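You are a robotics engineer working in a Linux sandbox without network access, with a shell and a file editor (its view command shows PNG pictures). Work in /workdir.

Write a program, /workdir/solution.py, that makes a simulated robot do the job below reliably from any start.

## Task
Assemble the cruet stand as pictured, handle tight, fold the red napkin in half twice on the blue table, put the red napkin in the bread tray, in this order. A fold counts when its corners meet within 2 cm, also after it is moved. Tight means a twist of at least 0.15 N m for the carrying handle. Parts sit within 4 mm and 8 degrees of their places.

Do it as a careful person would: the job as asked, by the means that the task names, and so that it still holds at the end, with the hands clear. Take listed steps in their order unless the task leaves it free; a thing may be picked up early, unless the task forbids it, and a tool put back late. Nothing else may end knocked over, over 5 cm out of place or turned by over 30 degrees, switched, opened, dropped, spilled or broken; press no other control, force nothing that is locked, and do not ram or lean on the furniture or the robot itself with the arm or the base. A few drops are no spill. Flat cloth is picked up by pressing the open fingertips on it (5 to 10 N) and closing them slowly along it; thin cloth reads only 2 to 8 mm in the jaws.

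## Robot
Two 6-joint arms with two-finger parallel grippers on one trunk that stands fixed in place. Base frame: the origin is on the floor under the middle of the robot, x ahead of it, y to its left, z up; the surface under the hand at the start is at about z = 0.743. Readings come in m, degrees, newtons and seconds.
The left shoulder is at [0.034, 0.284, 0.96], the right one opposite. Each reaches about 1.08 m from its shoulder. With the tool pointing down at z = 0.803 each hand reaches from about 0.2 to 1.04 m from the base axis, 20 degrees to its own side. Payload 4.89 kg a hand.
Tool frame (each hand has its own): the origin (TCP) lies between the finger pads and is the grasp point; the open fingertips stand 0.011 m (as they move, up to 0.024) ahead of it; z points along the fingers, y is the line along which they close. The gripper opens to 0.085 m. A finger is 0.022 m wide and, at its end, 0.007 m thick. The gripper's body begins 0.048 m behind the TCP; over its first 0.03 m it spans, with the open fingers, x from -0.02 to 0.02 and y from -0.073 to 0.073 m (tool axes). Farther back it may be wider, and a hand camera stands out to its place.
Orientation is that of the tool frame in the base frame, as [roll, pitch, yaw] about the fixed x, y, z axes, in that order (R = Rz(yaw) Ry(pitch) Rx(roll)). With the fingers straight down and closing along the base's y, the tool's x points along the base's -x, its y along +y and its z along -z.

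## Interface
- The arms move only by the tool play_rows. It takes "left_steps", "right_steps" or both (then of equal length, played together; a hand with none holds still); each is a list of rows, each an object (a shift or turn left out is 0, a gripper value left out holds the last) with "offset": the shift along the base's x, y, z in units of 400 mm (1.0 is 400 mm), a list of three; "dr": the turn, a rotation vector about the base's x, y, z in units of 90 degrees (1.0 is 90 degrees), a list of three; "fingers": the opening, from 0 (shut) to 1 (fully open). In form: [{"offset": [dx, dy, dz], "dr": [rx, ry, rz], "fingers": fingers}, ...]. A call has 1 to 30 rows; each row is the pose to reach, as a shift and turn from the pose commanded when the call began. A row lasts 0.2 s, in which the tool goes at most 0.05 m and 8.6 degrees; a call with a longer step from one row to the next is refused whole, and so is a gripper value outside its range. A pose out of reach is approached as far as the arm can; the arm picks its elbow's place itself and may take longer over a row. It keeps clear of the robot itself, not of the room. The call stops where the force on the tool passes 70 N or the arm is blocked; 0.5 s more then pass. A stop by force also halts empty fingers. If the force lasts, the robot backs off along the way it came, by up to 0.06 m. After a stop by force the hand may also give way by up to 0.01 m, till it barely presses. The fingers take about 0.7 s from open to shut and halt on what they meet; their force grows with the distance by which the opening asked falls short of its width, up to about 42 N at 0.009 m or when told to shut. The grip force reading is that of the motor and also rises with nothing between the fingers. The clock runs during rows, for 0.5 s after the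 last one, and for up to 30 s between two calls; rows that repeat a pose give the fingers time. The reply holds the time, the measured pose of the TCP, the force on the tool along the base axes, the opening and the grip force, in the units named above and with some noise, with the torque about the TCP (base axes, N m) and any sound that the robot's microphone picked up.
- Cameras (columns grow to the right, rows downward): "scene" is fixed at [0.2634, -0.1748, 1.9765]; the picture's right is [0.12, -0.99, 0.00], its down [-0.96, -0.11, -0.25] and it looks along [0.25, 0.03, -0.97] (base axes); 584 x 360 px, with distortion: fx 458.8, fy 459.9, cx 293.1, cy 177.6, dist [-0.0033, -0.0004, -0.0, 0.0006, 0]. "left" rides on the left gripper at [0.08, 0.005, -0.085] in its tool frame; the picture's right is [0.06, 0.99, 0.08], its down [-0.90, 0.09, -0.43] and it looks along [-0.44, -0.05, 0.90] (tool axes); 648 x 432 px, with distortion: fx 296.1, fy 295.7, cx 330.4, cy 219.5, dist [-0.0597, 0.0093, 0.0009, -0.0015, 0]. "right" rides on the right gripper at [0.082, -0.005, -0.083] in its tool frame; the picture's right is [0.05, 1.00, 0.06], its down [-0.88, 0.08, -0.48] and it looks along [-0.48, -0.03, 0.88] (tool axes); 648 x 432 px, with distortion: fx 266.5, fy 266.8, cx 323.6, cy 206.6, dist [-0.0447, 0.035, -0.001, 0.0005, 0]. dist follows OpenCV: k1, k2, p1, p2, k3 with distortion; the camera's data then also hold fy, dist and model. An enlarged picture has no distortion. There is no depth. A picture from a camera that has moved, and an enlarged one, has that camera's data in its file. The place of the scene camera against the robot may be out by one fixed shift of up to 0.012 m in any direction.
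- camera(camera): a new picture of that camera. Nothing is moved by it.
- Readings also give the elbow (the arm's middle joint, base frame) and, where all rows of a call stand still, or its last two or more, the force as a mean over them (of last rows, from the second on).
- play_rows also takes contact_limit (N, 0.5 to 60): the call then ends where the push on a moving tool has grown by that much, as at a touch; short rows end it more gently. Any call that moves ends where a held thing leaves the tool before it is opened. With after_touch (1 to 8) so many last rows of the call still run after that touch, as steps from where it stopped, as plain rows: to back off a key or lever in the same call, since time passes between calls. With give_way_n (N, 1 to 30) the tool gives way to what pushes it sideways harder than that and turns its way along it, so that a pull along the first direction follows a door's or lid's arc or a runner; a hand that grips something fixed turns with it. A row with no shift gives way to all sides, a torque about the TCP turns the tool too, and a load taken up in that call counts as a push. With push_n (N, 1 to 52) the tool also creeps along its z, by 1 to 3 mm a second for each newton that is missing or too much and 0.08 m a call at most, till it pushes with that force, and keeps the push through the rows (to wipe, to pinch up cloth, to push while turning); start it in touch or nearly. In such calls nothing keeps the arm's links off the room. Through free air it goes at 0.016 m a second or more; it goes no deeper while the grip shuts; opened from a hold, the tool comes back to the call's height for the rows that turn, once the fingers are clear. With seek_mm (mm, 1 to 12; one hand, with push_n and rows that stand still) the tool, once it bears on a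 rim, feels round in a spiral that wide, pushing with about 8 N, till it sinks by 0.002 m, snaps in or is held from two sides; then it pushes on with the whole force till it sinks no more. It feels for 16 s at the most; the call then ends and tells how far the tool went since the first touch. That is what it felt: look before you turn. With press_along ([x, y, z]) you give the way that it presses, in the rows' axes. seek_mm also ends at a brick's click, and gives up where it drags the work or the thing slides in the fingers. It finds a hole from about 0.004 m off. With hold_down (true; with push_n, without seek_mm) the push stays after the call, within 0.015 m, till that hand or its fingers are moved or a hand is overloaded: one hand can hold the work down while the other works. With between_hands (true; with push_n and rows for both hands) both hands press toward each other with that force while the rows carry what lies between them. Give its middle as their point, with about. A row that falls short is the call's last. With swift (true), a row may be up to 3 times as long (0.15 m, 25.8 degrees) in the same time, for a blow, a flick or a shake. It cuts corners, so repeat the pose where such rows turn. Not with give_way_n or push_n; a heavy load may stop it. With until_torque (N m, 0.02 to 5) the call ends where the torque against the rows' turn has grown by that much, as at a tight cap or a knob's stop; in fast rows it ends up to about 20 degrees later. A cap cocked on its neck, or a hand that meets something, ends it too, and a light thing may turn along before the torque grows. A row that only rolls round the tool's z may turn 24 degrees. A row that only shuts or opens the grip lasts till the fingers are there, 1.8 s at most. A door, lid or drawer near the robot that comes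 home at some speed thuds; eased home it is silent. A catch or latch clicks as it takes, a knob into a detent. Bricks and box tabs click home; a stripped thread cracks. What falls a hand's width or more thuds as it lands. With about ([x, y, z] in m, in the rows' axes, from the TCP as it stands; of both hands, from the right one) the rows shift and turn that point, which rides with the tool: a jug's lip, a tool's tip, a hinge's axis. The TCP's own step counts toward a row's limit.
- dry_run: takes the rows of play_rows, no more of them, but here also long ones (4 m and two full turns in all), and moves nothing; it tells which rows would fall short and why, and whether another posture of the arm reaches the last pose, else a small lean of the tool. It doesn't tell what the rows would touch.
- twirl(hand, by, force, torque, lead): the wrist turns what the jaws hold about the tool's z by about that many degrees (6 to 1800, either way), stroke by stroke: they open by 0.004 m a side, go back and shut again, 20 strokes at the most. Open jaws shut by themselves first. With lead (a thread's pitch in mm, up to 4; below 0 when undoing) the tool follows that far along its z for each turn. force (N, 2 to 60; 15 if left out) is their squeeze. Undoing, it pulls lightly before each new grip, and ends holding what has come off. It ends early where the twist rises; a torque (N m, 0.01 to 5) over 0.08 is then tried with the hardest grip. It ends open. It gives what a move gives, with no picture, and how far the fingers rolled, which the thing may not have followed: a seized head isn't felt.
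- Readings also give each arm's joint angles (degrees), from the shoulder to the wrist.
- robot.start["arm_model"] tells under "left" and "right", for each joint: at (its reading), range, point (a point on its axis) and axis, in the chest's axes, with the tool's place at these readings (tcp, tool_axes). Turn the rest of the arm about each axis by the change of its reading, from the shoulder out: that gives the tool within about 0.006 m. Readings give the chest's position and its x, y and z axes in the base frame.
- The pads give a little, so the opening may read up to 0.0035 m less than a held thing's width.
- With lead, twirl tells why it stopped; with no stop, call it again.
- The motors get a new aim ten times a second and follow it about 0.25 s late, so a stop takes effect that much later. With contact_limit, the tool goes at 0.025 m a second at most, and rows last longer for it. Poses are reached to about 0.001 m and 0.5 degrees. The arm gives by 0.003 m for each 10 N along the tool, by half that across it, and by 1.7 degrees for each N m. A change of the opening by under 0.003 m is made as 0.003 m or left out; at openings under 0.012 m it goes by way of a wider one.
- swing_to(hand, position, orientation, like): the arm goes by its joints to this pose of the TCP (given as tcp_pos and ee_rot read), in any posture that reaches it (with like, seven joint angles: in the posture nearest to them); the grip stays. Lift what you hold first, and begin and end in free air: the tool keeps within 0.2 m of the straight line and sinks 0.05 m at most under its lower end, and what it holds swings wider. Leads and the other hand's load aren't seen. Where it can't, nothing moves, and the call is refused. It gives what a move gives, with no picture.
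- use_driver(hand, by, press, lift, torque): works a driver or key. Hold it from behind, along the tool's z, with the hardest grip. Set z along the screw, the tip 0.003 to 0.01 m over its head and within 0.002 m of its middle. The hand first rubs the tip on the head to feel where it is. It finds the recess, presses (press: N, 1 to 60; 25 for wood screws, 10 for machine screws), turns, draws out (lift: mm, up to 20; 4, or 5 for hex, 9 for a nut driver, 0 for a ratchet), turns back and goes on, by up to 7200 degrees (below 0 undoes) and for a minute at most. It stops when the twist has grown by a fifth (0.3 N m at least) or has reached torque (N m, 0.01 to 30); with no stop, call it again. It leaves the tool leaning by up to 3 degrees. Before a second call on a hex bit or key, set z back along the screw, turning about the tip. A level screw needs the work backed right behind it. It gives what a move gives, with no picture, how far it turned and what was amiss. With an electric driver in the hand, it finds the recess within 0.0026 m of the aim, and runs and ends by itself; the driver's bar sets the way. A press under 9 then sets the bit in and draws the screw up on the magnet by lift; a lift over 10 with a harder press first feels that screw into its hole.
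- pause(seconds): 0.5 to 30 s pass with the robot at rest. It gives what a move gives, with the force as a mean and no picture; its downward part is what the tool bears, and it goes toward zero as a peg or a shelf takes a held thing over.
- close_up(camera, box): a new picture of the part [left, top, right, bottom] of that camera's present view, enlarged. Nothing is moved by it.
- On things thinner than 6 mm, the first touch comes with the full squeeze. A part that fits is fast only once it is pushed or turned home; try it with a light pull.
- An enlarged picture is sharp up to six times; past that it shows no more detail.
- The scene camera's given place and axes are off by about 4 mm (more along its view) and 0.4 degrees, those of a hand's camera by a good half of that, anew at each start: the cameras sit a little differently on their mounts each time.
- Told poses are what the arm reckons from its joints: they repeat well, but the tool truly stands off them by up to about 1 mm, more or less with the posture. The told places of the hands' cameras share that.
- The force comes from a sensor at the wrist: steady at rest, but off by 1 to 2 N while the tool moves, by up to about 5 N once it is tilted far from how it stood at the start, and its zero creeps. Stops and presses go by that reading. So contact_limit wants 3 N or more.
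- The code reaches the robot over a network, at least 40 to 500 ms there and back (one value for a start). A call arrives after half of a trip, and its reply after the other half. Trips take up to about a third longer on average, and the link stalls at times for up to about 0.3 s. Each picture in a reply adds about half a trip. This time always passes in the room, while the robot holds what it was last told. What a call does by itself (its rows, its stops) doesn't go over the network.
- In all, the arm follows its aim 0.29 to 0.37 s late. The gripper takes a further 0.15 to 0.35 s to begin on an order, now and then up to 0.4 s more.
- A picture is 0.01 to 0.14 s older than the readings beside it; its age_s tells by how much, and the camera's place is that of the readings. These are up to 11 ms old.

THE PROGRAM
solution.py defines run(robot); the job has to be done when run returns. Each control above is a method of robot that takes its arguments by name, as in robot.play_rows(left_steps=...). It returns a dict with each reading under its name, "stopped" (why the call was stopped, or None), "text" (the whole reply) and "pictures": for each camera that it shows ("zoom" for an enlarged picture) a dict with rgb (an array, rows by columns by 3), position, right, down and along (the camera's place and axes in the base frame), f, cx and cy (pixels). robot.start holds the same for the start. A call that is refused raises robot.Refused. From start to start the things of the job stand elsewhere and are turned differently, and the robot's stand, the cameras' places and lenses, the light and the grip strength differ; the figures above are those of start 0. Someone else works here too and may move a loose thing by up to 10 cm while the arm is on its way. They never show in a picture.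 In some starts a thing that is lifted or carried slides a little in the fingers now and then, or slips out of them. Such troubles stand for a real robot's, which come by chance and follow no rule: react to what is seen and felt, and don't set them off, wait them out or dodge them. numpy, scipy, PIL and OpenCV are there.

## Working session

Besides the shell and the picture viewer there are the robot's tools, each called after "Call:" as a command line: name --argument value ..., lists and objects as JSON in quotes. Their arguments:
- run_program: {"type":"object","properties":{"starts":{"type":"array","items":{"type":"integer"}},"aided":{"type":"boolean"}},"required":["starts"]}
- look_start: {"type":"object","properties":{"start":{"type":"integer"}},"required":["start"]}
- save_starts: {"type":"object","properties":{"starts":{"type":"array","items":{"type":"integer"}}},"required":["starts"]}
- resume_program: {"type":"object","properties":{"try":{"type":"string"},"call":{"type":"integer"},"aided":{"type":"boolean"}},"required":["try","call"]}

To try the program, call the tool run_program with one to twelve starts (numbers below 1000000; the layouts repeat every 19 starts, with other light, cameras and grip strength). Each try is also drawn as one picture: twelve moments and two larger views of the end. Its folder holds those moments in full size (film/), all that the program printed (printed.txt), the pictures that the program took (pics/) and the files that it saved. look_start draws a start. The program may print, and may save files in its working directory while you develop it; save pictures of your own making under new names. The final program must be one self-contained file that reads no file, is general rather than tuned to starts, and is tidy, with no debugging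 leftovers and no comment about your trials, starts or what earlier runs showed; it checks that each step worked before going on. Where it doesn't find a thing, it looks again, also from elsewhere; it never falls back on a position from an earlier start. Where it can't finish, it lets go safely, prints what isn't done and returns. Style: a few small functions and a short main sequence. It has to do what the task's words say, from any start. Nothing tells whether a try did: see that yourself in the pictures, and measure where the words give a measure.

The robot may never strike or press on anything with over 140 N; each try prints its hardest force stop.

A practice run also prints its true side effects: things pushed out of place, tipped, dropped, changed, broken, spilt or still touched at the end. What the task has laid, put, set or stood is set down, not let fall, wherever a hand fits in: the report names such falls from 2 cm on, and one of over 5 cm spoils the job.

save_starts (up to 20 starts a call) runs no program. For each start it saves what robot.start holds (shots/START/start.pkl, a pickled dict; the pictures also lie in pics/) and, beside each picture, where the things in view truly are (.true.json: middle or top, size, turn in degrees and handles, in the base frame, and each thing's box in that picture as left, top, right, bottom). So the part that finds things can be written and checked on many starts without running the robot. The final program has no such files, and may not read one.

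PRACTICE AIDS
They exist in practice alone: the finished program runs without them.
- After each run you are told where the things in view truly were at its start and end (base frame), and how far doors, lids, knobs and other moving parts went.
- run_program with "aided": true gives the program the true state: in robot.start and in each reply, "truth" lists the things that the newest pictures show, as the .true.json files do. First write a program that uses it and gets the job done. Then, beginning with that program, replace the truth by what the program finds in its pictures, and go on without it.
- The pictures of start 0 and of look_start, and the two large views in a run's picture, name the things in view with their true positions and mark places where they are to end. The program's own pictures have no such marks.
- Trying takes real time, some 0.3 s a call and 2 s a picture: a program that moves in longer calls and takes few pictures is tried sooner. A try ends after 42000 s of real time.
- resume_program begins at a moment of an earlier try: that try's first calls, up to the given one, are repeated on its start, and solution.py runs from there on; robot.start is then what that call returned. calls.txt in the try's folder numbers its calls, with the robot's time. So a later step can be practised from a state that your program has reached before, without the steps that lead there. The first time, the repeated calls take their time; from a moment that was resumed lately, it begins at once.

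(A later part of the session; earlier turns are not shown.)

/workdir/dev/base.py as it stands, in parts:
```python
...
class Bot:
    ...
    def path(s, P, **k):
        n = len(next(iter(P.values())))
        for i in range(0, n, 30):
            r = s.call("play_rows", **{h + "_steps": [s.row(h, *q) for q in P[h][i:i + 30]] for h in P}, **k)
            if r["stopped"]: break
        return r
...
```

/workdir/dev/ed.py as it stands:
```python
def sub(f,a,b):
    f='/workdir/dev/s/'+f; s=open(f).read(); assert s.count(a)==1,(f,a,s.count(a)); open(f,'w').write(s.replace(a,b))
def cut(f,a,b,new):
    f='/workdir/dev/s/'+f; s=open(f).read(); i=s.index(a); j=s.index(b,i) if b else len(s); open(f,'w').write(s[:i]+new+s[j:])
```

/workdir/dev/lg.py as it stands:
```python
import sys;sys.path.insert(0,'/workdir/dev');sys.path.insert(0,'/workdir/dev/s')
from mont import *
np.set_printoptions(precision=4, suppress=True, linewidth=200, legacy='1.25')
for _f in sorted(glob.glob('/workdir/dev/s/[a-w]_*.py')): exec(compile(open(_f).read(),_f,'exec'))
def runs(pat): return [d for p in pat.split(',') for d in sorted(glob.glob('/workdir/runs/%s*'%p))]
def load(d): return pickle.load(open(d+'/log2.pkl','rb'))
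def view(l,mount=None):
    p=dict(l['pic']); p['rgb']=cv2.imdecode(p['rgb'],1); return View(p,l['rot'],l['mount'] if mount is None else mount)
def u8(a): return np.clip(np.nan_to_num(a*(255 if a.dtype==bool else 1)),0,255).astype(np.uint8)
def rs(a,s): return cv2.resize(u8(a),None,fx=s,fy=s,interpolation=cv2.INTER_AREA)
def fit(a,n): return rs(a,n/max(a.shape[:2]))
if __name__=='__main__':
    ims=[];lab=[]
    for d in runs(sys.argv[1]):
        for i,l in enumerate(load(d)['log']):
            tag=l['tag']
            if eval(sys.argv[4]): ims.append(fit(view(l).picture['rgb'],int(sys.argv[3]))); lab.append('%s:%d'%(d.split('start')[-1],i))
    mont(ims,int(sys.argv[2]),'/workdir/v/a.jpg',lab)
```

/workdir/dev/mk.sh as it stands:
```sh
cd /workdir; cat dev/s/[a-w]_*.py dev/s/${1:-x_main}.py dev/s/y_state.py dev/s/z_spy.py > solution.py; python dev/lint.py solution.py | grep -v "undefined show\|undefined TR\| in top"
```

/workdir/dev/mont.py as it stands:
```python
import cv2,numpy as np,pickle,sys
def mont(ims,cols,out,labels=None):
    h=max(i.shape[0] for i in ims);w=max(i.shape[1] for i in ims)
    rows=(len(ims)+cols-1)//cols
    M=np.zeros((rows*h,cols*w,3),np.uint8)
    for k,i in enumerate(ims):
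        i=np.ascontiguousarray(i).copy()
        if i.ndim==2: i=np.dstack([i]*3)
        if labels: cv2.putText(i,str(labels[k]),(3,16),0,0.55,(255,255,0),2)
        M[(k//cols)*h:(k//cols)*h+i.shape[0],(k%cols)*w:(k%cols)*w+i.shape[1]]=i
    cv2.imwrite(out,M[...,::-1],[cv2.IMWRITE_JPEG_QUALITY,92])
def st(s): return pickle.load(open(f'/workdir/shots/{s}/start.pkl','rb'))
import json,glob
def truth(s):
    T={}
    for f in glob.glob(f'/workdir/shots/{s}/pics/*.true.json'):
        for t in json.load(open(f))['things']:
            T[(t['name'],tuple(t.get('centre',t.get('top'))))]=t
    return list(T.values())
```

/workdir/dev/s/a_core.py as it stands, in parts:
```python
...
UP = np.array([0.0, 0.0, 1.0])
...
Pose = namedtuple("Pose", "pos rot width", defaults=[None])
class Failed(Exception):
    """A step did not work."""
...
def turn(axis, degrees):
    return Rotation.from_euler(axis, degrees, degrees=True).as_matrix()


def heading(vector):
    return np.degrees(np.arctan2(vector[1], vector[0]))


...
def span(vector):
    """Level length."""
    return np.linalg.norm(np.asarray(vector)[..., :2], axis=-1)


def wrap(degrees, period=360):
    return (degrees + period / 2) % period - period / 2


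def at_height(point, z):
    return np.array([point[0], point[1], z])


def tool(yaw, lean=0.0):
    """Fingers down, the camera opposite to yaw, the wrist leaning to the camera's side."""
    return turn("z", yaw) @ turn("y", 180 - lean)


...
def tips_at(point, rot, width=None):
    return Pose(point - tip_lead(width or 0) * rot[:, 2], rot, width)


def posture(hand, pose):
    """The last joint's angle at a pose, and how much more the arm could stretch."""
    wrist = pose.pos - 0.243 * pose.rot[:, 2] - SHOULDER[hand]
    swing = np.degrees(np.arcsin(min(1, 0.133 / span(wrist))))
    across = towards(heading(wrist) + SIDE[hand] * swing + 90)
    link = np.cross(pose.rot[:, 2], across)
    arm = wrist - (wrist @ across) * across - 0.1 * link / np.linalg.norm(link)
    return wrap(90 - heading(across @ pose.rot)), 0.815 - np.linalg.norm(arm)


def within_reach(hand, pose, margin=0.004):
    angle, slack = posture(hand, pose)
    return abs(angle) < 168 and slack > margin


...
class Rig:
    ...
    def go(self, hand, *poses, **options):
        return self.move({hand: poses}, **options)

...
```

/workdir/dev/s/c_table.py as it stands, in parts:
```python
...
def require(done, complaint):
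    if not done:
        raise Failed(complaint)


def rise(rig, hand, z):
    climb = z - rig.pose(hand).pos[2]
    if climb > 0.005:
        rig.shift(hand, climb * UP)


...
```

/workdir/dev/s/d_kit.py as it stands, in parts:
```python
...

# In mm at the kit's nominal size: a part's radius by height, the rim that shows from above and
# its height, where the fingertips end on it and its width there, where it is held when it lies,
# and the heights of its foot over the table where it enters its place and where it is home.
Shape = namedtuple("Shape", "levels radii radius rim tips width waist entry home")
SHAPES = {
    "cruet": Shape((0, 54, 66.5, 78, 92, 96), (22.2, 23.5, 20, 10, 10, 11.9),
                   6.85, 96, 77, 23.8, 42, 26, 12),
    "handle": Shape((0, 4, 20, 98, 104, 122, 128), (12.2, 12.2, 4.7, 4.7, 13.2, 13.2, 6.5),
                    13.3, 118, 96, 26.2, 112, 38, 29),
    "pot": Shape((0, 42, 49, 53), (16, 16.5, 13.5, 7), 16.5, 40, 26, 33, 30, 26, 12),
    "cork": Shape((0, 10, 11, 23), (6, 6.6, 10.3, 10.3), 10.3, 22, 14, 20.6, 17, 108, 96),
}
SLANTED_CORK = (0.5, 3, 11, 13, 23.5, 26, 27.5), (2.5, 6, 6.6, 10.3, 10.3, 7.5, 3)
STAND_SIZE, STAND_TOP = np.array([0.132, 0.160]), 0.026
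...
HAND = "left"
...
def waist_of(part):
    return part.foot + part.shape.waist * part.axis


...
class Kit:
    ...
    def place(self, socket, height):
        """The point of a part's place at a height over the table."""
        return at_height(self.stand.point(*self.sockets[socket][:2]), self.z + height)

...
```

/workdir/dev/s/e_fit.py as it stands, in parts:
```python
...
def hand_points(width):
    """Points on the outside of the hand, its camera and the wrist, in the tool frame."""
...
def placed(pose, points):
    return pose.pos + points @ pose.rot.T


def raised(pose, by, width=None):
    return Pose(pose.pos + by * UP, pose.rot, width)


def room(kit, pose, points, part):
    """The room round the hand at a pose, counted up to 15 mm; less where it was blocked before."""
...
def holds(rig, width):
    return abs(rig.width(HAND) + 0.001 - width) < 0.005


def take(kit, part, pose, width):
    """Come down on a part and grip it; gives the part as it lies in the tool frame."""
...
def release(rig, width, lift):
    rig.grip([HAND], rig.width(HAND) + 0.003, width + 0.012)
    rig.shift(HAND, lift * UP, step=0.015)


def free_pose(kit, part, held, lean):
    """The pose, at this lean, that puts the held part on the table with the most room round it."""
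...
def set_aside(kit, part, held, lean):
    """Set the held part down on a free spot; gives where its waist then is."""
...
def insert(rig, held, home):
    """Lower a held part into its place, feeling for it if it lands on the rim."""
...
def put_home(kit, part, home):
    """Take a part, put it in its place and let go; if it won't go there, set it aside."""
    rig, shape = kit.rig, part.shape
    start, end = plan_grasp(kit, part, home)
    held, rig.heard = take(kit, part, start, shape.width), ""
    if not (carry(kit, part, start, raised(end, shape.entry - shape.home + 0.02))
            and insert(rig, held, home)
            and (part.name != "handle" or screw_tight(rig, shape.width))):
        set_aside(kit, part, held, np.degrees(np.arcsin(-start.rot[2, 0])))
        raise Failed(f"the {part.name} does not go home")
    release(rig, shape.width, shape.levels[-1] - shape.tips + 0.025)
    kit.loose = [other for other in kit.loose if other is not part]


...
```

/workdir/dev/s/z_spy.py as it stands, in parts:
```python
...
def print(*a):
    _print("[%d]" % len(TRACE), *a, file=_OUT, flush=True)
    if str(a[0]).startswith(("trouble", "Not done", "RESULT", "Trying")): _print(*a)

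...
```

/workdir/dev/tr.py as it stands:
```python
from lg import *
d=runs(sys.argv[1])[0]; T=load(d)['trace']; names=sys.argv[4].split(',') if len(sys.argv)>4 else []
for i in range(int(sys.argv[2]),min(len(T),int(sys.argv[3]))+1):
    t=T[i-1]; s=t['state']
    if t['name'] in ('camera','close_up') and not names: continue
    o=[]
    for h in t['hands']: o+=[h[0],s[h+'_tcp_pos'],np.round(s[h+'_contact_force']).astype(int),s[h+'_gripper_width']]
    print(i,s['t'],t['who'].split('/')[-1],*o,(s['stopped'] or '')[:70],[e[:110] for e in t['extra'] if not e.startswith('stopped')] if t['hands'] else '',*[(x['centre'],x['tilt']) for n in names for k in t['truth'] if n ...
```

```bash
cd /workdir && grep -n "oil cruet\|Trying\|RESULT" runs/068_start1935/out.txt | grep -v "Box(" | sed -n 2,16p | cut -c1-170; cat > dev/q13.py <<'E'
from lg import *
D=load(runs(sys.argv[1])[0]); last={}
for i,t in enumerate(D['trace']):
    for n in sys.argv[2].split(','):
      for j,h in enumerate(t['truth'].get(n,[])):
        c=np.array(h['centre'])
        if int(sys.argv[3])<i<int(sys.argv[4]) and min([np.linalg.norm(c-o) for o in last.get(n,[c+1])])>.004: print(i+1,t['state']['t'],t['who'][-30:],n,c,h['tilt'],h['yaw'],t['state']['left_tcp_pos'],(t['state']['stopped'] or '')[:40])
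      if n in t['truth']: last[n]=[np.array(h['centre']) for h in t['truth'][n]]
E
cd dev; python q13.py 068_start1935 "oil cruet,paprika pot" 60 260; grep -n "stand_up\|Trying\|RESULT\|'cork', " ../runs/068_start1930/out.txt | grep -v "Box(" | cut -c1-150; python q13.py 068_start1930 "cork stopper" 300 460
```

```text
9:[63] examine [0.466  0.1373 0.7408] oil cruet [90]
10:[63] ('oil cruet', 0, 0, 0, array([0.015]), 0.015)
13:[82] RESULT dropped oil cruet at call 82
19:[110] examine [ 0.6105 -0.0469  0.7408] oil cruet [15, -10, 27, -10, 40, 80, 54, 56, 45, 84, 52, 56]
20:[113] examine [ 0.5731 -0.0364  0.7408] oil cruet [40, -10, -10, -10, 0, 87, 65, 64, 79, 91, 49, 53]
40:[178] examine [ 0.6034 -0.0388  0.7408] oil cruet [21, 82, 90]
41:[178] stand_up oil cruet 0.027484173367523113 0.04582389324750762 -54.99999999999998 34.5
42:[182] Trying again: the way to the oil cruet is blocked
47:[207] examine [ 0.6085 -0.0468  0.7408] oil cruet [17, -10, -10, 43, 82, 59, 45, 87, 67]
48:[210] examine [ 0.5729 -0.0384  0.7408] oil cruet [48, -10, -10, 0, 90, 72, 76, 93, 58]
58:[236] seated oil cruet oil cruet -0.1 [-0.0068 -0.0072  0.    ]
59:[239] examine [ 0.6038 -0.0383  0.7408] oil cruet [-10, 82, 85]
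60:[239] stand_up oil cruet 0.027284173367523114 0.04582389324750762 34.99999999999999 -54.5
61:[243] Trying again: the way to the oil cruet is blocked
66:[268] examine [ 0.6041 -0.0525  0.7408] oil cruet [17, -10, -10, 45, 80, 61, 45, 88, 66]
68 115.5 play oil cruet [ 0.645 -0.028  0.839] 0 18.0 [0.6442, -0.0292, 0.8912] 
69 120.9 play oil cruet [ 0.602 -0.01   0.803] 52 13.0 [0.6067, -0.0536, 0.8365] 
70 122.9 grip oil cruet [ 0.602 -0.023  0.786] 53 15.0 [0.6065, -0.0532, 0.8365] 
71 124.3 play oil cruet [ 0.605 -0.046  0.763] 90 7.0 [0.5966, -0.0454, 0.9366] 
12:[73] ('cork', 0, 0, 0, array([0.015]), 0.015)
13:[81] RESULT dropped handle at call 81
23:[115] stand_up handle 0.028705728577153575 0.026526443945024285 -35.0 54.5
24:[122] Trying again: the handle slipped out of the fingers
35:[157] stand_up handle 0.028605728577153575 0.026526443945024285 -24.99999999999999 64.5
74:[289] ('cork', 0, 20, 20, array([0.015]), 0.015)
81:[312] stand_up cork 0.027141628444746525 0.02069866459346592 -54.99999999999997 20.0
82:[319] Trying again: the cork slipped out of the fingers
87:[341] stand_up cork 0.01067378685712856 0.02069866459346592 5.000000000000002 -70.0
88:[345] Trying again: the way to the cork is blocked
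93:[367] stand_up cork 0.010130303752667389 0.02069866459346592 -44.999999999999986 30.0
94:[371] Trying again: the way to the cork is blocked
99:[393] stand_up cork 0.009619743361931056 0.02069866459346592 34.99999999999999 -40.0
100:[397] Trying again: the way to the cork is blocked
105:[419] stand_up cork -0.0006372068629245968 0.02069866459346592 -4.999999999999988 -5
106:[423] Trying again: the way to the cork is blocked
111:[445] stand_up cork -0.003521709003024827 0.02069866459346592 -24.99999999999999 -25
308 619.5 fit_cork/seated/look_down/play cork stopper [0.754 0.468 0.853] 0 59.0 [0.8052, 0.3807, 0.9753] 
317 635.2 e/stand_up/set_aside/rise/play cork stopper [0.521 0.162 0.979] 69 -49.0 [0.5326, 0.1723, 0.9951] 
318 639.3 locate/stand_up/set_aside/play cork stopper [0.636 0.505 0.756] 80 -114.0 [0.5506, 0.4608, 0.8948] stopped in row 17 (left hand): the held 
319 640.4 persist/let_go/rise/play cork stopper [0.634 0.51  0.756] 92 134.0 [0.5505, 0.4609, 0.963] 
```

```bash
cd /workdir/dev; python tr.py 068_start1935 179 182 "oil cruet" | cut -c1-250;  python tr.py 068_start1935 240 243 "oil cruet" | cut -c1-250; python q13.py 068_start1935 "oil cruet,paprika pot" 260 400; grep -n "stand_up\|Trying" ../runs/068_start1935/out.txt; for a in 342 368 394 420 446; do python tr.py 068_start1930 $a $((a+3)) | cut -c1-250; done; sed -n 83,87p ../runs/068_start1930/out.txt | cut -c1-250
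```

```text
179 442.3 play l [0.5987, -0.0459, 0.941] [ 3 -3 -1] 0.0601  [] ([0.605, -0.046, 0.763], 90)
180 443.9 play l [0.6045, -0.0502, 0.8228] [ 3 -2 -1] 0.0601  [] ([0.605, -0.046, 0.763], 90)
181 446.8 play l [0.6049, -0.0503, 0.7795] [ 2 -3 -1] 0.0601 stopped in row 2 (left hand): the force on the tool changed by as much [] ([0.605, -0.046, 0.763], 90)
182 448.6 play l [0.5926, -0.0406, 0.9634] [ 2 -3 -2] 0.0601  [] ([0.605, -0.046, 0.763], 90)
240 587.4 play l [0.6046, -0.0473, 0.9404] [ 1 -2 -1] 0.0601  [] ([0.605, -0.046, 0.763], 90)
241 588.9 play l [0.6046, -0.0471, 0.8276] [ 2 -2 -1] 0.0601  [] ([0.605, -0.046, 0.763], 90)
242 591.9 play l [0.6049, -0.0475, 0.7798] [ 2 -2  0] 0.0601 stopped in row 2 (left hand): the force on the tool changed by as much [] ([0.605, -0.046, 0.763], 90)
243 593.7 play l [0.6044, -0.0471, 0.9631] [ 1 -2 -1] 0.0601  [] ([0.605, -0.046, 0.763], 90)
305 745.6 e/stand_up/set_aside/rise/play oil cruet [ 0.604 -0.045  0.968] 90 7.0 [0.603, -0.0391, 0.9873] 
306 752.2 locate/stand_up/set_aside/play oil cruet [0.578 0.257 0.99 ] 39 167.0 [0.5679, 0.238, 0.9901] 
308 755.3 tand_up/set_aside/release/grip oil cruet [ -4.191   4.838 -60.   ] 91 -174.0 [0.5678, 0.2379, 0.9894] 
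308 755.3 tand_up/set_aside/release/grip paprika pot [0.87  0.286 0.757] 90 -2.0 [0.5678, 0.2379, 0.9894] 
41:[178] stand_up oil cruet 0.027484173367523113 0.04582389324750762 -54.99999999999998 34.5
42:[182] Trying again: the way to the oil cruet is blocked
60:[239] stand_up oil cruet 0.027284173367523114 0.04582389324750762 34.99999999999999 -54.5
61:[243] Trying again: the way to the oil cruet is blocked
79:[300] stand_up oil cruet 0.026984173367523116 0.04582389324750762 5.000000000000001 -84.5
81:[312] Trying again: the oil cruet is no longer where it was
89:[340] Trying again: the oil cruet is not found
97:[368] Trying again: the oil cruet is not found
342 670.6 play l [0.6361, 0.5153, 0.9449] [0 0 0] 0.0348  []
343 672.3 play l [0.6351, 0.514, 0.8231] [0 0 0] 0.0348  []
344 674.5 play l [0.6361, 0.5145, 0.7953] [0 0 2] 0.0348 stopped in row 2 (left hand): the force on the tool changed by as much []
345 676.2 play l [0.6359, 0.5143, 0.9634] [0 0 0] 0.0348  []
368 708.6 play l [0.6421, 0.5218, 0.945] [2 0 1] 0.0348  []
369 710.2 play l [0.6425, 0.5221, 0.8223] [ 2 -1  1] 0.0348  []
370 712.5 play l [0.6417, 0.5219, 0.7931] [1 0 1] 0.0348 stopped in row 2 (left hand): the force on the tool changed by as much []
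371 714.2 play l [0.6422, 0.5221, 0.963] [1 0 1] 0.0348  []
394 747.2 play l [0.6404, 0.5187, 0.9449] [1 0 0] 0.0348  []
395 748.8 play l [0.6403, 0.5199, 0.8237] [1 0 1] 0.0348  []
396 751.1 play l [0.6394, 0.5197, 0.7933] [1 0 0] 0.0348 stopped in row 2 (left hand): the force on the tool changed by as much []
397 752.9 play l [0.6397, 0.5198, 0.9634] [1 0 1] 0.0348  []
420 784.9 play l [0.6354, 0.5153, 0.9447] [1 0 0] 0.0348  []
421 786.4 play l [0.6352, 0.5139, 0.8228] [0 0 0] 0.0348  []
422 788.6 play l [0.6354, 0.514, 0.7953] [-1  1  2] 0.0348 stopped in row 2 (left hand): the force on the tool changed by as much []
423 790.4 play l [0.6348, 0.5148, 0.963] [0 0 0] 0.0348  []
446 819.9 play l [0.6297, 0.5074, 0.9448] [1 1 0] 0.0348  []
447 821.5 play l [0.6295, 0.5076, 0.8239] [0 1 0] 0.0348  []
448 824.0 play l [0.6293, 0.5075, 0.7897] [ 0  1 -1] 0.0348 stopped in row 2 (left hand): the force on the tool changed by as much []
449 825.7 play l [0.6291, 0.5077, 0.963] [0 1 0] 0.0348  []
[336] examine [0.6337 0.5127 0.7448] cork [31, 84]
[336] [('cork', array([0.6238, 0.501 , 0.7507]), array([0.64, 0.72, 0.26]))] Box(centre=array([0.7196, 0.4243, 0.7709]), yaw=-0.029838399965611995, size=array([0.1326, 0.1607]))
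[338] seated vinegar cruet vinegar cruet 0.9 [0.0002 0.0005 0.    ]
[341] examine [0.6347 0.5133 0.7448] cork [50, 86]
[341] stand_up cork 0.01067378685712856 0.02069866459346592 5.000000000000002 -70.0
```

View /workdir/runs/068_start1930/film.png

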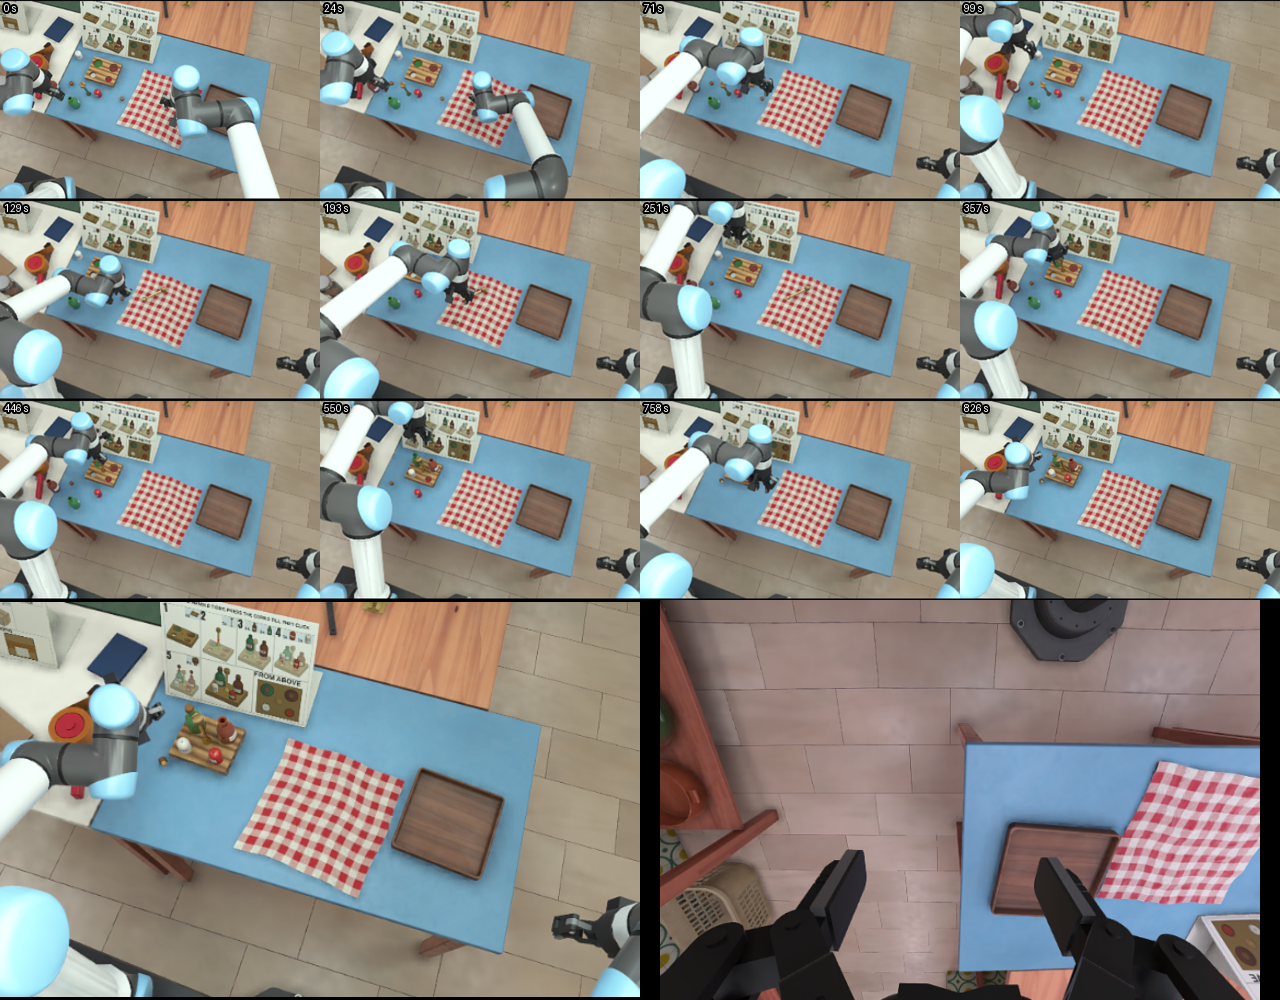

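```bash
cd /workdir/dev; cat > q14.py <<'E'
from lg import *
T=load(runs('068_start1935')[0])['trace']
for i in range(302,309):
    t=T[i]; s=t['state']; print(i+1,s['t'],t['who'][-24:],t['opts'],s['left_tcp_pos'],s['left_ee_rot'],s['left_joint angles'],s['left_contact_force'],s['left_gripper_width'],s['stopped'],t['extra'])
    print('   posture',posture('left',Pose(np.array(s['left_tcp_pos']),turn('xyz',s['left_ee_rot']))))
for i in (180,241): t=T[i]; print(t['state']['stopped'],t['extra'])
E
python q14.py
```

```text
303 740.9 ocate/stand_up/take/play {'contact_limit': 5} [0.6038, -0.0393, 0.7794] [179.9, 5.2, -83.6] [30.7, 45.1, 0.0, 81.5, 123.4, 94.0, 127.3] [-0.2, -1.3, 0.7] 0.0601 None []
   posture (-127.34820534861637, 0.19520163375686828)
304 743.4 ocate/stand_up/take/grip {} [0.6037, -0.04, 0.7829] [-179.8, 4.8, -83.5] [30.7, 44.7, 0.0, 81.8, 123.8, 94.0, 127.3] [0.1, -2.4, 6.2] 0.0464 None []
   posture (-127.41945653911137, 0.1966456054204615)
305 745.6 d_up/set_aside/rise/play {} [0.603, -0.0391, 0.9873] [-179.9, 4.9, -83.5] [30.7, 32.9, 0.0, 69.4, 99.4, 93.9, 127.3] [0.2, -1.1, -2.8] 0.0464 None []
   posture (-127.40193307315764, 0.14256121258625387)
306 752.2 /stand_up/set_aside/play {} [0.5679, 0.238, 0.9901] [119.2, -49.4, 112.7] [29.1, 26.5, 0.0, 122.2, 186.8, 156.2, -93.8] [3.8, -1.9, -5.0] 0.0464 None ["left hand out of reach, approached as far as the arm can: row 29 (row 29: the arm would meet the robot's body; short by 0.005 m and 4.0 degrees)"]
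   posture (93.43757097792064, 0.41910917420702776)
307 753.4 /stand_up/set_aside/play {'contact_limit': 4} [0.568, 0.2378, 0.9897] [119.2, -49.4, 112.7] [29.1, 26.6, 0.0, 122.2, 186.8, 156.2, -93.8] [3.6, -1.9, -5.3] 0.0464 None ["left hand out of reach, approached as far as the arm can: row 2 (row 2: the arm would meet the robot's body; short by 0.005 m and 1.0 degrees)"]
   posture (93.40759111036346, 0.4189613164203747)
308 755.3 p/set_aside/release/grip {} [0.5678, 0.2379, 0.9894] [119.3, -49.4, 112.7] [29.1, 26.6, 0.0, 122.2, 186.8, 156.2, -93.8] [3.6, -1.9, -2.2] 0.0589 None ['heard: crash, thud']
   posture (93.174959842014, 0.41906512380942107)
309 756.0 p/set_aside/release/play {} [0.5678, 0.2379, 0.9895] [119.3, -49.4, 112.7] [29.1, 26.6, 0.0, 122.2, 186.8, 156.2, -93.8] [3.5, -1.6, -2.3] 0.0589 stopped in row 1 (left hand): the arm was blocked (arm near the robot's body); the commanded pose is now the measured one ['stops so far: 1', "stopped in row 1 (left hand): the arm was blocked (arm near the robot's body); the commanded pose is now the measured one"]
   posture (93.174959842014, 0.41905351351379233)
stopped in row 2 (left hand): the force on the tool changed by as much as was asked; the commanded pose now lies on the row's line, as far along as the tool got ["stopped in row 2 (left hand): the force on the tool changed by as much as was asked; the commanded pose now lies on the row's line, as far along as the tool got"]
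stopped in row 2 (left hand): the force on the tool changed by as much as was asked; the commanded pose now lies on the row's line, as far along as the tool got ["stopped in row 2 (left hand): the force on the tool changed by as much as was asked; the commanded pose now lies on the row's line, as far along as the tool got"]
```

```bash
cd /workdir/dev; sed -n 25,122p s/e_fit.py
```

```text
def raised(pose, by, width=None):
    return Pose(pose.pos + by * UP, pose.rot, width)


def room(kit, pose, points, part):
    """The room round the hand at a pose, counted up to 15 mm; less where it was blocked before."""
    if not (within_reach(HAND, pose) and within_reach(HAND, raised(pose, 0.06))):
        return -1
    blocked = sum(span(pose.pos - other.pos) < 0.02 and np.sum(pose.rot * other.rot) > 2.8
                  for other in kit.blocked)
    over_table = placed(pose, points[points[:, 2] < -0.04])[:, 2].min() - kit.z - 0.005
    return min(kit.clearance(placed(pose, points), part), over_table, 0.015) - 0.03 * blocked


def holds(rig, width):
    return abs(rig.width(HAND) + 0.001 - width) < 0.005


def take(kit, part, pose, width):
    """Come down on a part and grip it; gives the part as it lies in the tool frame."""
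    rig = kit.rig
    rise(rig, HAND, kit.z + 0.2)
    rig.go(HAND, Pose(at_height(pose.pos, kit.z + 0.2), pose.rot, width + 0.014))
    if not (rig.go(HAND, raised(pose, 0.05)) and rig.go(HAND, pose, contact_limit=5)):
        kit.blocked.append(pose)
        raise Failed(f"the way to the {part.name} is blocked")
    now = rig.pose(HAND)
    rig.grip([HAND], width + 0.006, width + 0.001, width - 0.004, 0)
    if not holds(rig, width):
        release(rig, max(width, rig.width(HAND)), 0.05)
        raise Failed(f"the {part.name} is not in the fingers")
    return part._replace(foot=(part.foot - now.pos) @ now.rot * [1, 0, 1], axis=part.axis @ now.rot)


def release(rig, width, lift):
    rig.grip([HAND], rig.width(HAND) + 0.003, width + 0.012)
    rig.shift(HAND, lift * UP, step=0.015)


def free_pose(kit, part, held, lean):
    """The pose, at this lean, that puts the held part on the table with the most room round it."""
    points = hand_points(kit.rig.width(HAND) + 0.02)
    spine = held.foot + np.linspace(0, held.shape.levels[-1], 9)[:, None] * held.axis
    height = kit.z + span(tool(0, lean) @ held.axis) * held.shape.radii.max()
    spots, ways = kit.grid[::8, ::8].reshape(-1, 1, 3), []
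    for yaw in range(-150, 151, 15):
        rot = tool(yaw, lean)
        ground = spots + (spine - held.foot) @ rot.T * [1, 1, 0]
        free = np.min([kit.napkin.outside(ground) + 0.01, -kit.table.outside(ground) - 0.05,
                       (ground - kit.napkin.centre)[..., 1]], (0, 2))
        free = np.minimum(free, kit.clearance(ground, part)) - 0.02 * (rot @ held.axis)[1]
        for i in np.argsort(-free)[:12]:
            pose = Pose(at_height(spots[i, 0], height) - rot @ held.foot, rot)
            ways.append((free[i] + 3 * room(kit, pose, points, part) - 1e-5 * abs(yaw), pose))
    return max(ways, key=lambda way: way[0])[1]


def set_aside(kit, part, held, lean):
    """Set the held part down on a free spot; gives where its waist then is."""
    rig, pose, high = kit.rig, free_pose(kit, part, held, lean), kit.z + 0.25
    width = rig.width(HAND)
    rise(rig, HAND, high)
    rig.go(HAND, pose._replace(pos=at_height(pose.pos, high)), raised(pose, 0.04), step=0.025)
    require(holds(rig, width), f"the {part.name} slipped out of the fingers")
    rig.go(HAND, raised(pose, -0.008), contact_limit=4, step=0.003)
    release(rig, max(width, part.shape.width), 0.06)
    return placed(pose, waist_of(held))


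def stand_up(kit, part):
    """Turn a fallen part a quarter toward upright, or if it is hemmed in, lay it in the open."""
    shape, ways = part.shape, []
    tilt = min(np.degrees(np.arccos(part.axis[2])), 90)
    yaws = [heading(part.axis)] if span(part.axis) else range(0, 180, 30)
    grips = [(shape.waist, lean) for lean in range(-75, 50, 10)]
    grips += [(max(shape.waist / 2, 0.016), lean) for lean in range(-35, 40, 10)]
    for (along, lean), yaw, side in product(grips, yaws, (1, -1)):
        rot, middle = tool(yaw + 90 + 90 * side, lean), part.foot + along * part.axis
        width = 2 * np.interp(along, shape.levels, shape.radii)
        tips = middle + 0.008 * rot[:, 2]
        tips[2] = max(tips[2], kit.z + 0.003 + 0.011 * span(rot[:, 2]))
        pose, points = tips_at(tips, rot), hand_points(width + 0.014)
        score, turned = room(kit, pose, points, part) + 0.02 * along, lean - side * tilt
        ways.append((score - 1e-4 * abs(lean), pose, width, lean))
        heights = (points - (part.foot - pose.pos) @ rot) @ tool(0, turned)[2]
        if heights.min() + shape.width * (part.axis[2] < 0) > 0.002:
            ways.append((score + 0.012 - 1e-5 * abs(turned), pose, width, turned))
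    _, pose, width, lean = max(ways, key=lambda way: way[0])
    print("stand_up", part.name, _, width, np.degrees(np.arcsin(-pose.rot[2, 0])), lean)  # DEV
    return set_aside(kit, part, take(kit, part, pose, width), lean)


def locate(kit, name):
    """A fresh look at a loose part, which is stood up if it has fallen."""
    known = [part for part in kit.loose if part.name == name]
    require(known, f"the {name} is not found")
    part = max(known, key=lambda part: part.axis[2])
    spot = waist_of(part)
```

```bash
cd /workdir/dev && cat > /tmp/e.py <<'E'
import sys; sys.path.insert(0,'/workdir/dev')
from ed import *
sub('a_core.py','''"""The last joint's angle at a pose, and how much more the arm could stretch."""''','''"""At a pose: the last joint's angle, how much more the arm could stretch, the wrist's bend."""''')
sub('a_core.py','''    arm = wrist - (wrist @ across) * across - 0.1 * link / np.linalg.norm(link)
    return wrap(90 - heading(across @ pose.rot)), 0.815 - np.linalg.norm(arm)
''','''    bend = np.linalg.norm(link)
    arm = wrist - (wrist @ across) * across - 0.1 * link / bend
    return wrap(90 - heading(across @ pose.rot)), 0.815 - np.linalg.norm(arm), bend
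''')
sub('a_core.py','''    angle, slack = posture(hand, pose)
    return abs(angle) < 168 and slack > margin''','''    angle, slack, bend = posture(hand, pose)
    return abs(angle) < 168 and slack > margin and bend > 0.55''')
sub('e_fit.py','''    return part._replace(foot=(part.foot - now.pos) @ now.rot * [1, 0, 1], axis=part.axis @ now.rot)
''','''    foot, axis = (part.foot - now.pos) @ now.rot, part.axis @ now.rot
    foot[1] = -axis[1] * part.shape.levels[-1] / 2
    return part._replace(foot=foot, axis=axis)
''')
cut('e_fit.py','def set_aside','def locate','''def set_aside(kit, part, held, lean, origin):
    """Set the held part down on a free spot, or else where it was; gives its waist's place."""
    rig, width, high = kit.rig, kit.rig.width(HAND), kit.z + 0.25
    rise(rig, HAND, high)
    for pose in free_pose(kit, part, held, lean), origin, origin:
        arrived = rig.go(HAND, pose._replace(pos=at_height(pose.pos, high)), step=0.025)
        arrived = arrived and rig.go(HAND, raised(pose, 0.04), step=0.025)
        require(holds(rig, width), f"the {part.name} slipped out of the fingers")
        if arrived:
            rig.go(HAND, raised(pose, -0.008), contact_limit=4, step=0.003)
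            release(rig, max(width, part.shape.width), 0.06)
            return placed(pose, waist_of(held))
        print("RESULT not arrived", pose.pos, rig.pose(HAND).pos)  # DEV
        kit.blocked.append(pose)
    raise Failed(f"the {part.name} cannot be set down")


def ways_across(kit, part):
    """Ways to grip a fallen part across: a score, the pose, the width, the lean to leave it at."""
    shape, tilt = part.shape, min(np.degrees(np.arccos(part.axis[2])), 90)
    yaws = [heading(part.axis)] if span(part.axis) else range(0, 180, 30)
    grips = [(shape.waist, lean) for lean in range(-75, 50, 10)]
    grips += [(shape.neck, lean) for lean in range(-45, 50, 10)]
    for (along, lean), yaw, side in product(grips, yaws, (1, -1)):
        rot = tool(yaw + 90 + 90 * side, lean)
        width = 2 * np.interp(along + np.array([-0.008, 0.008]), shape.levels, shape.radii).max()
        tips = part.foot + along * part.axis + 0.008 * rot[:, 2]
        tips[2] = max(tips[2], kit.z + 0.003 + 0.011 * span(rot[:, 2]))
        pose, points = tips_at(tips, rot), hand_points(width + 0.014)
        score = room(kit, pose, points, part) - 0.03 * abs(along - shape.waist)
        yield score - 1e-4 * abs(lean), pose, width, lean
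        turned = lean - side * tilt
        heights = (points - (part.foot - pose.pos) @ rot) @ tool(0, turned)[2]
        if score > 0 and heights.min() + shape.width * (part.axis[2] < 0) > 0.002:
            yield score + 0.012 - 1e-5 * abs(turned), pose, width, turned


def ways_by_ends(kit, part):
    """Likewise, the ways to grip a short part by its two ends."""
    length = part.shape.levels[-1]
    for quarter, aside in product((90, -90), (0, -0.005, 0.005)):
        rot = tool(heading(part.axis) + quarter)
        pose = tips_at(part.foot + length / 2 * part.axis + aside * rot[:, 0] - 0.005 * UP, rot)
        if length < 0.065 and span(part.axis):
            score = room(kit, pose, hand_points(length + 0.016), part) - 0.5 * abs(aside)
            yield min(score, score / 5), pose, length + 0.002, 0


def stand_up(kit, part):
    """Turn a fallen part a quarter toward upright, or if it is hemmed in, lay it in the open."""
    ways = *ways_across(kit, part), *ways_by_ends(kit, part)
    _, pose, width, lean = max(ways, key=lambda way: way[0])
    print("stand_up", part.name, _, width, np.degrees(np.arcsin(-pose.rot[2, 0])), lean)  # DEV
    return set_aside(kit, part, take(kit, part, pose, width), lean, pose)


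''')
sub('e_fit.py','set_aside(kit, part, held, np.degrees(np.arcsin(-start.rot[2, 0])))','set_aside(kit, part, held, np.degrees(np.arcsin(-start.rot[2, 0])), start)')
cut('d_kit.py','# In mm at','SLANTED_CORK','''# In mm at the kit's nominal size: a part's radius by height, the rim that shows from above and
# its height, where the fingertips end on it and its width there, two places to hold it when it
# lies, and the heights of its foot over the table where it enters its place and where it is home.
Shape = namedtuple("Shape", "levels radii radius rim tips width waist neck entry home")
SHAPES = {
    "cruet": Shape((0, 54, 66.5, 78, 92, 96), (22.2, 23.5, 20, 10, 10, 11.9),
                   6.85, 96, 77, 23.8, 42, 88, 26, 12),
    "handle": Shape((0, 4, 20, 98, 104, 122, 128), (12.2, 12.2, 4.7, 4.7, 13.2, 13.2, 6.5),
                    13.3, 118, 96, 26.2, 112, 56, 38, 29),
    "pot": Shape((0, 42, 49, 53), (16, 16.5, 13.5, 7), 16.5, 40, 26, 33, 30, 16, 26, 12),
    "cork": Shape((0, 10, 11, 23), (6, 6.6, 10.3, 10.3), 10.3, 22, 14, 20.6, 17, 22, 108, 96),
}
''')
E
python /tmp/e.py; sh mk.sh x_cork
```

```text
unused: ['find_table', 'assemble', 'front_edge', 'fold_once', 'fold_again', 'turn_to_edge', 'lay_in_tray', 'lies_in_tray'] lines 1348
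```

Call:
resume_program --try "068_start1930" --call 319 --aided true

```text
start 1930: the program ran to its end; ended at 882 s after 147 calls; force stops 0; side effects: none; picture: runs/069_start1930/film.png
truly, at the start (base frame, m): cruet stand middle [0.721, 0.424, 0.764], turned -88.0 degrees; oil cruet middle [0.508, 0.482, 0.793], turned 85.0 degrees; vinegar cruet middle [0.551, 0.619, 0.793], turned 11.0 degrees; salt pot middle [0.761, 0.587, 0.772], turned -62.0 degrees; paprika pot middle [0.598, 0.398, 0.772], turned -116.0 degrees; cork stopper middle [0.604, 0.552, 0.757], turned 59.0 degrees; cork stopper middle [0.615, 0.276, 0.757], turned 59.0 degrees; carrying handle middle [0.585, 0.449, 0.809], turned -111.0 degrees; red napkin middle [0.649, 0.08, 0.746], its own corners [[0.489, 0.254, 0.746], [0.478, -0.069, 0.746], [0.8, -0.087, 0.746], [0.812, 0.236, 0.746]], 100% lying open; blue table top [0.751, 0.111, 0.745], turned -87.0 degrees; bread tray inside top [0.729, -0.218, 0.751], turned -92.0 degrees; fig jar middle [0.464, 0.801, 0.81], turned -114.0 degrees; red tape gun middle [0.601, 0.738, 0.774], turned 24.0 degrees; bread tray middle [0.729, -0.218, 0.758], turned -92.0 degrees
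truly, at the end (base frame, m): 
truly, parts that move: brown carton right top flap turns from 90 (shut) to 0 (open) degrees: -0 at the start, -0 to -0 on the way, -0 at the end; brown carton back top flap turns from 90 (shut) to 0 (open) degrees: 0 at the start, 0 to 0 on the way, 0 at the end; brown carton right wall turns from 90 (shut) to 0 (open) degrees: 2 at the start, 2 to 2 on the way, 2 at the end
Trying again: the way to the cork is blocked
Trying again: the way to the cork is blocked
Trying again: the way to the cork is blocked
```

```bash
cd /workdir; grep -n stand_up runs/069_start1930/out.txt | head -50; tail -20 runs/069_start1930/printed.txt; wc -l dev/s/*
```

```text
5:[25] stand_up cork 0.012394569869048949 0.020342500000000003 5.000000000000002 -70.0
11:[51] stand_up cork 0.01179376492197512 0.020342500000000003 -35.0 40.0
17:[77] stand_up cork 0.011935475099000753 0.020342500000000003 34.99999999999998 -40.0
23:[103] stand_up cork 0.0027740133529190886 0.024712500000000005 7.016709298534876e-15 0
25:[117] stand_up cork 0.0268 0.020342500000000003 -54.99999999999998 20.0
Trying again: the way to the cork is blocked
Trying again: the way to the cork is blocked
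Trying again: the way to the cork is blocked
  236 dev/s/a_core.py
  172 dev/s/b_see.py
  108 dev/s/c_table.py
  217 dev/s/d_kit.py
  312 dev/s/e_fit.py
  279 dev/s/f_cloth.py
   17 dev/s/x_cloth.py
   27 dev/s/x_collect.py
   14 dev/s/x_cork.py
   27 dev/s/x_drop.py
   30 dev/s/x_drop2.py
   17 dev/s/x_dry.py
   15 dev/s/x_f2.py
    8 dev/s/x_lay.py
   23 dev/s/x_main.py
   13 dev/s/x_rel.py
   15 dev/s/x_res.py
   31 dev/s/x_sc.py
   36 dev/s/x_var.py
    8 dev/s/y_state.py
   56 dev/s/z_spy.py
 1661 total
```

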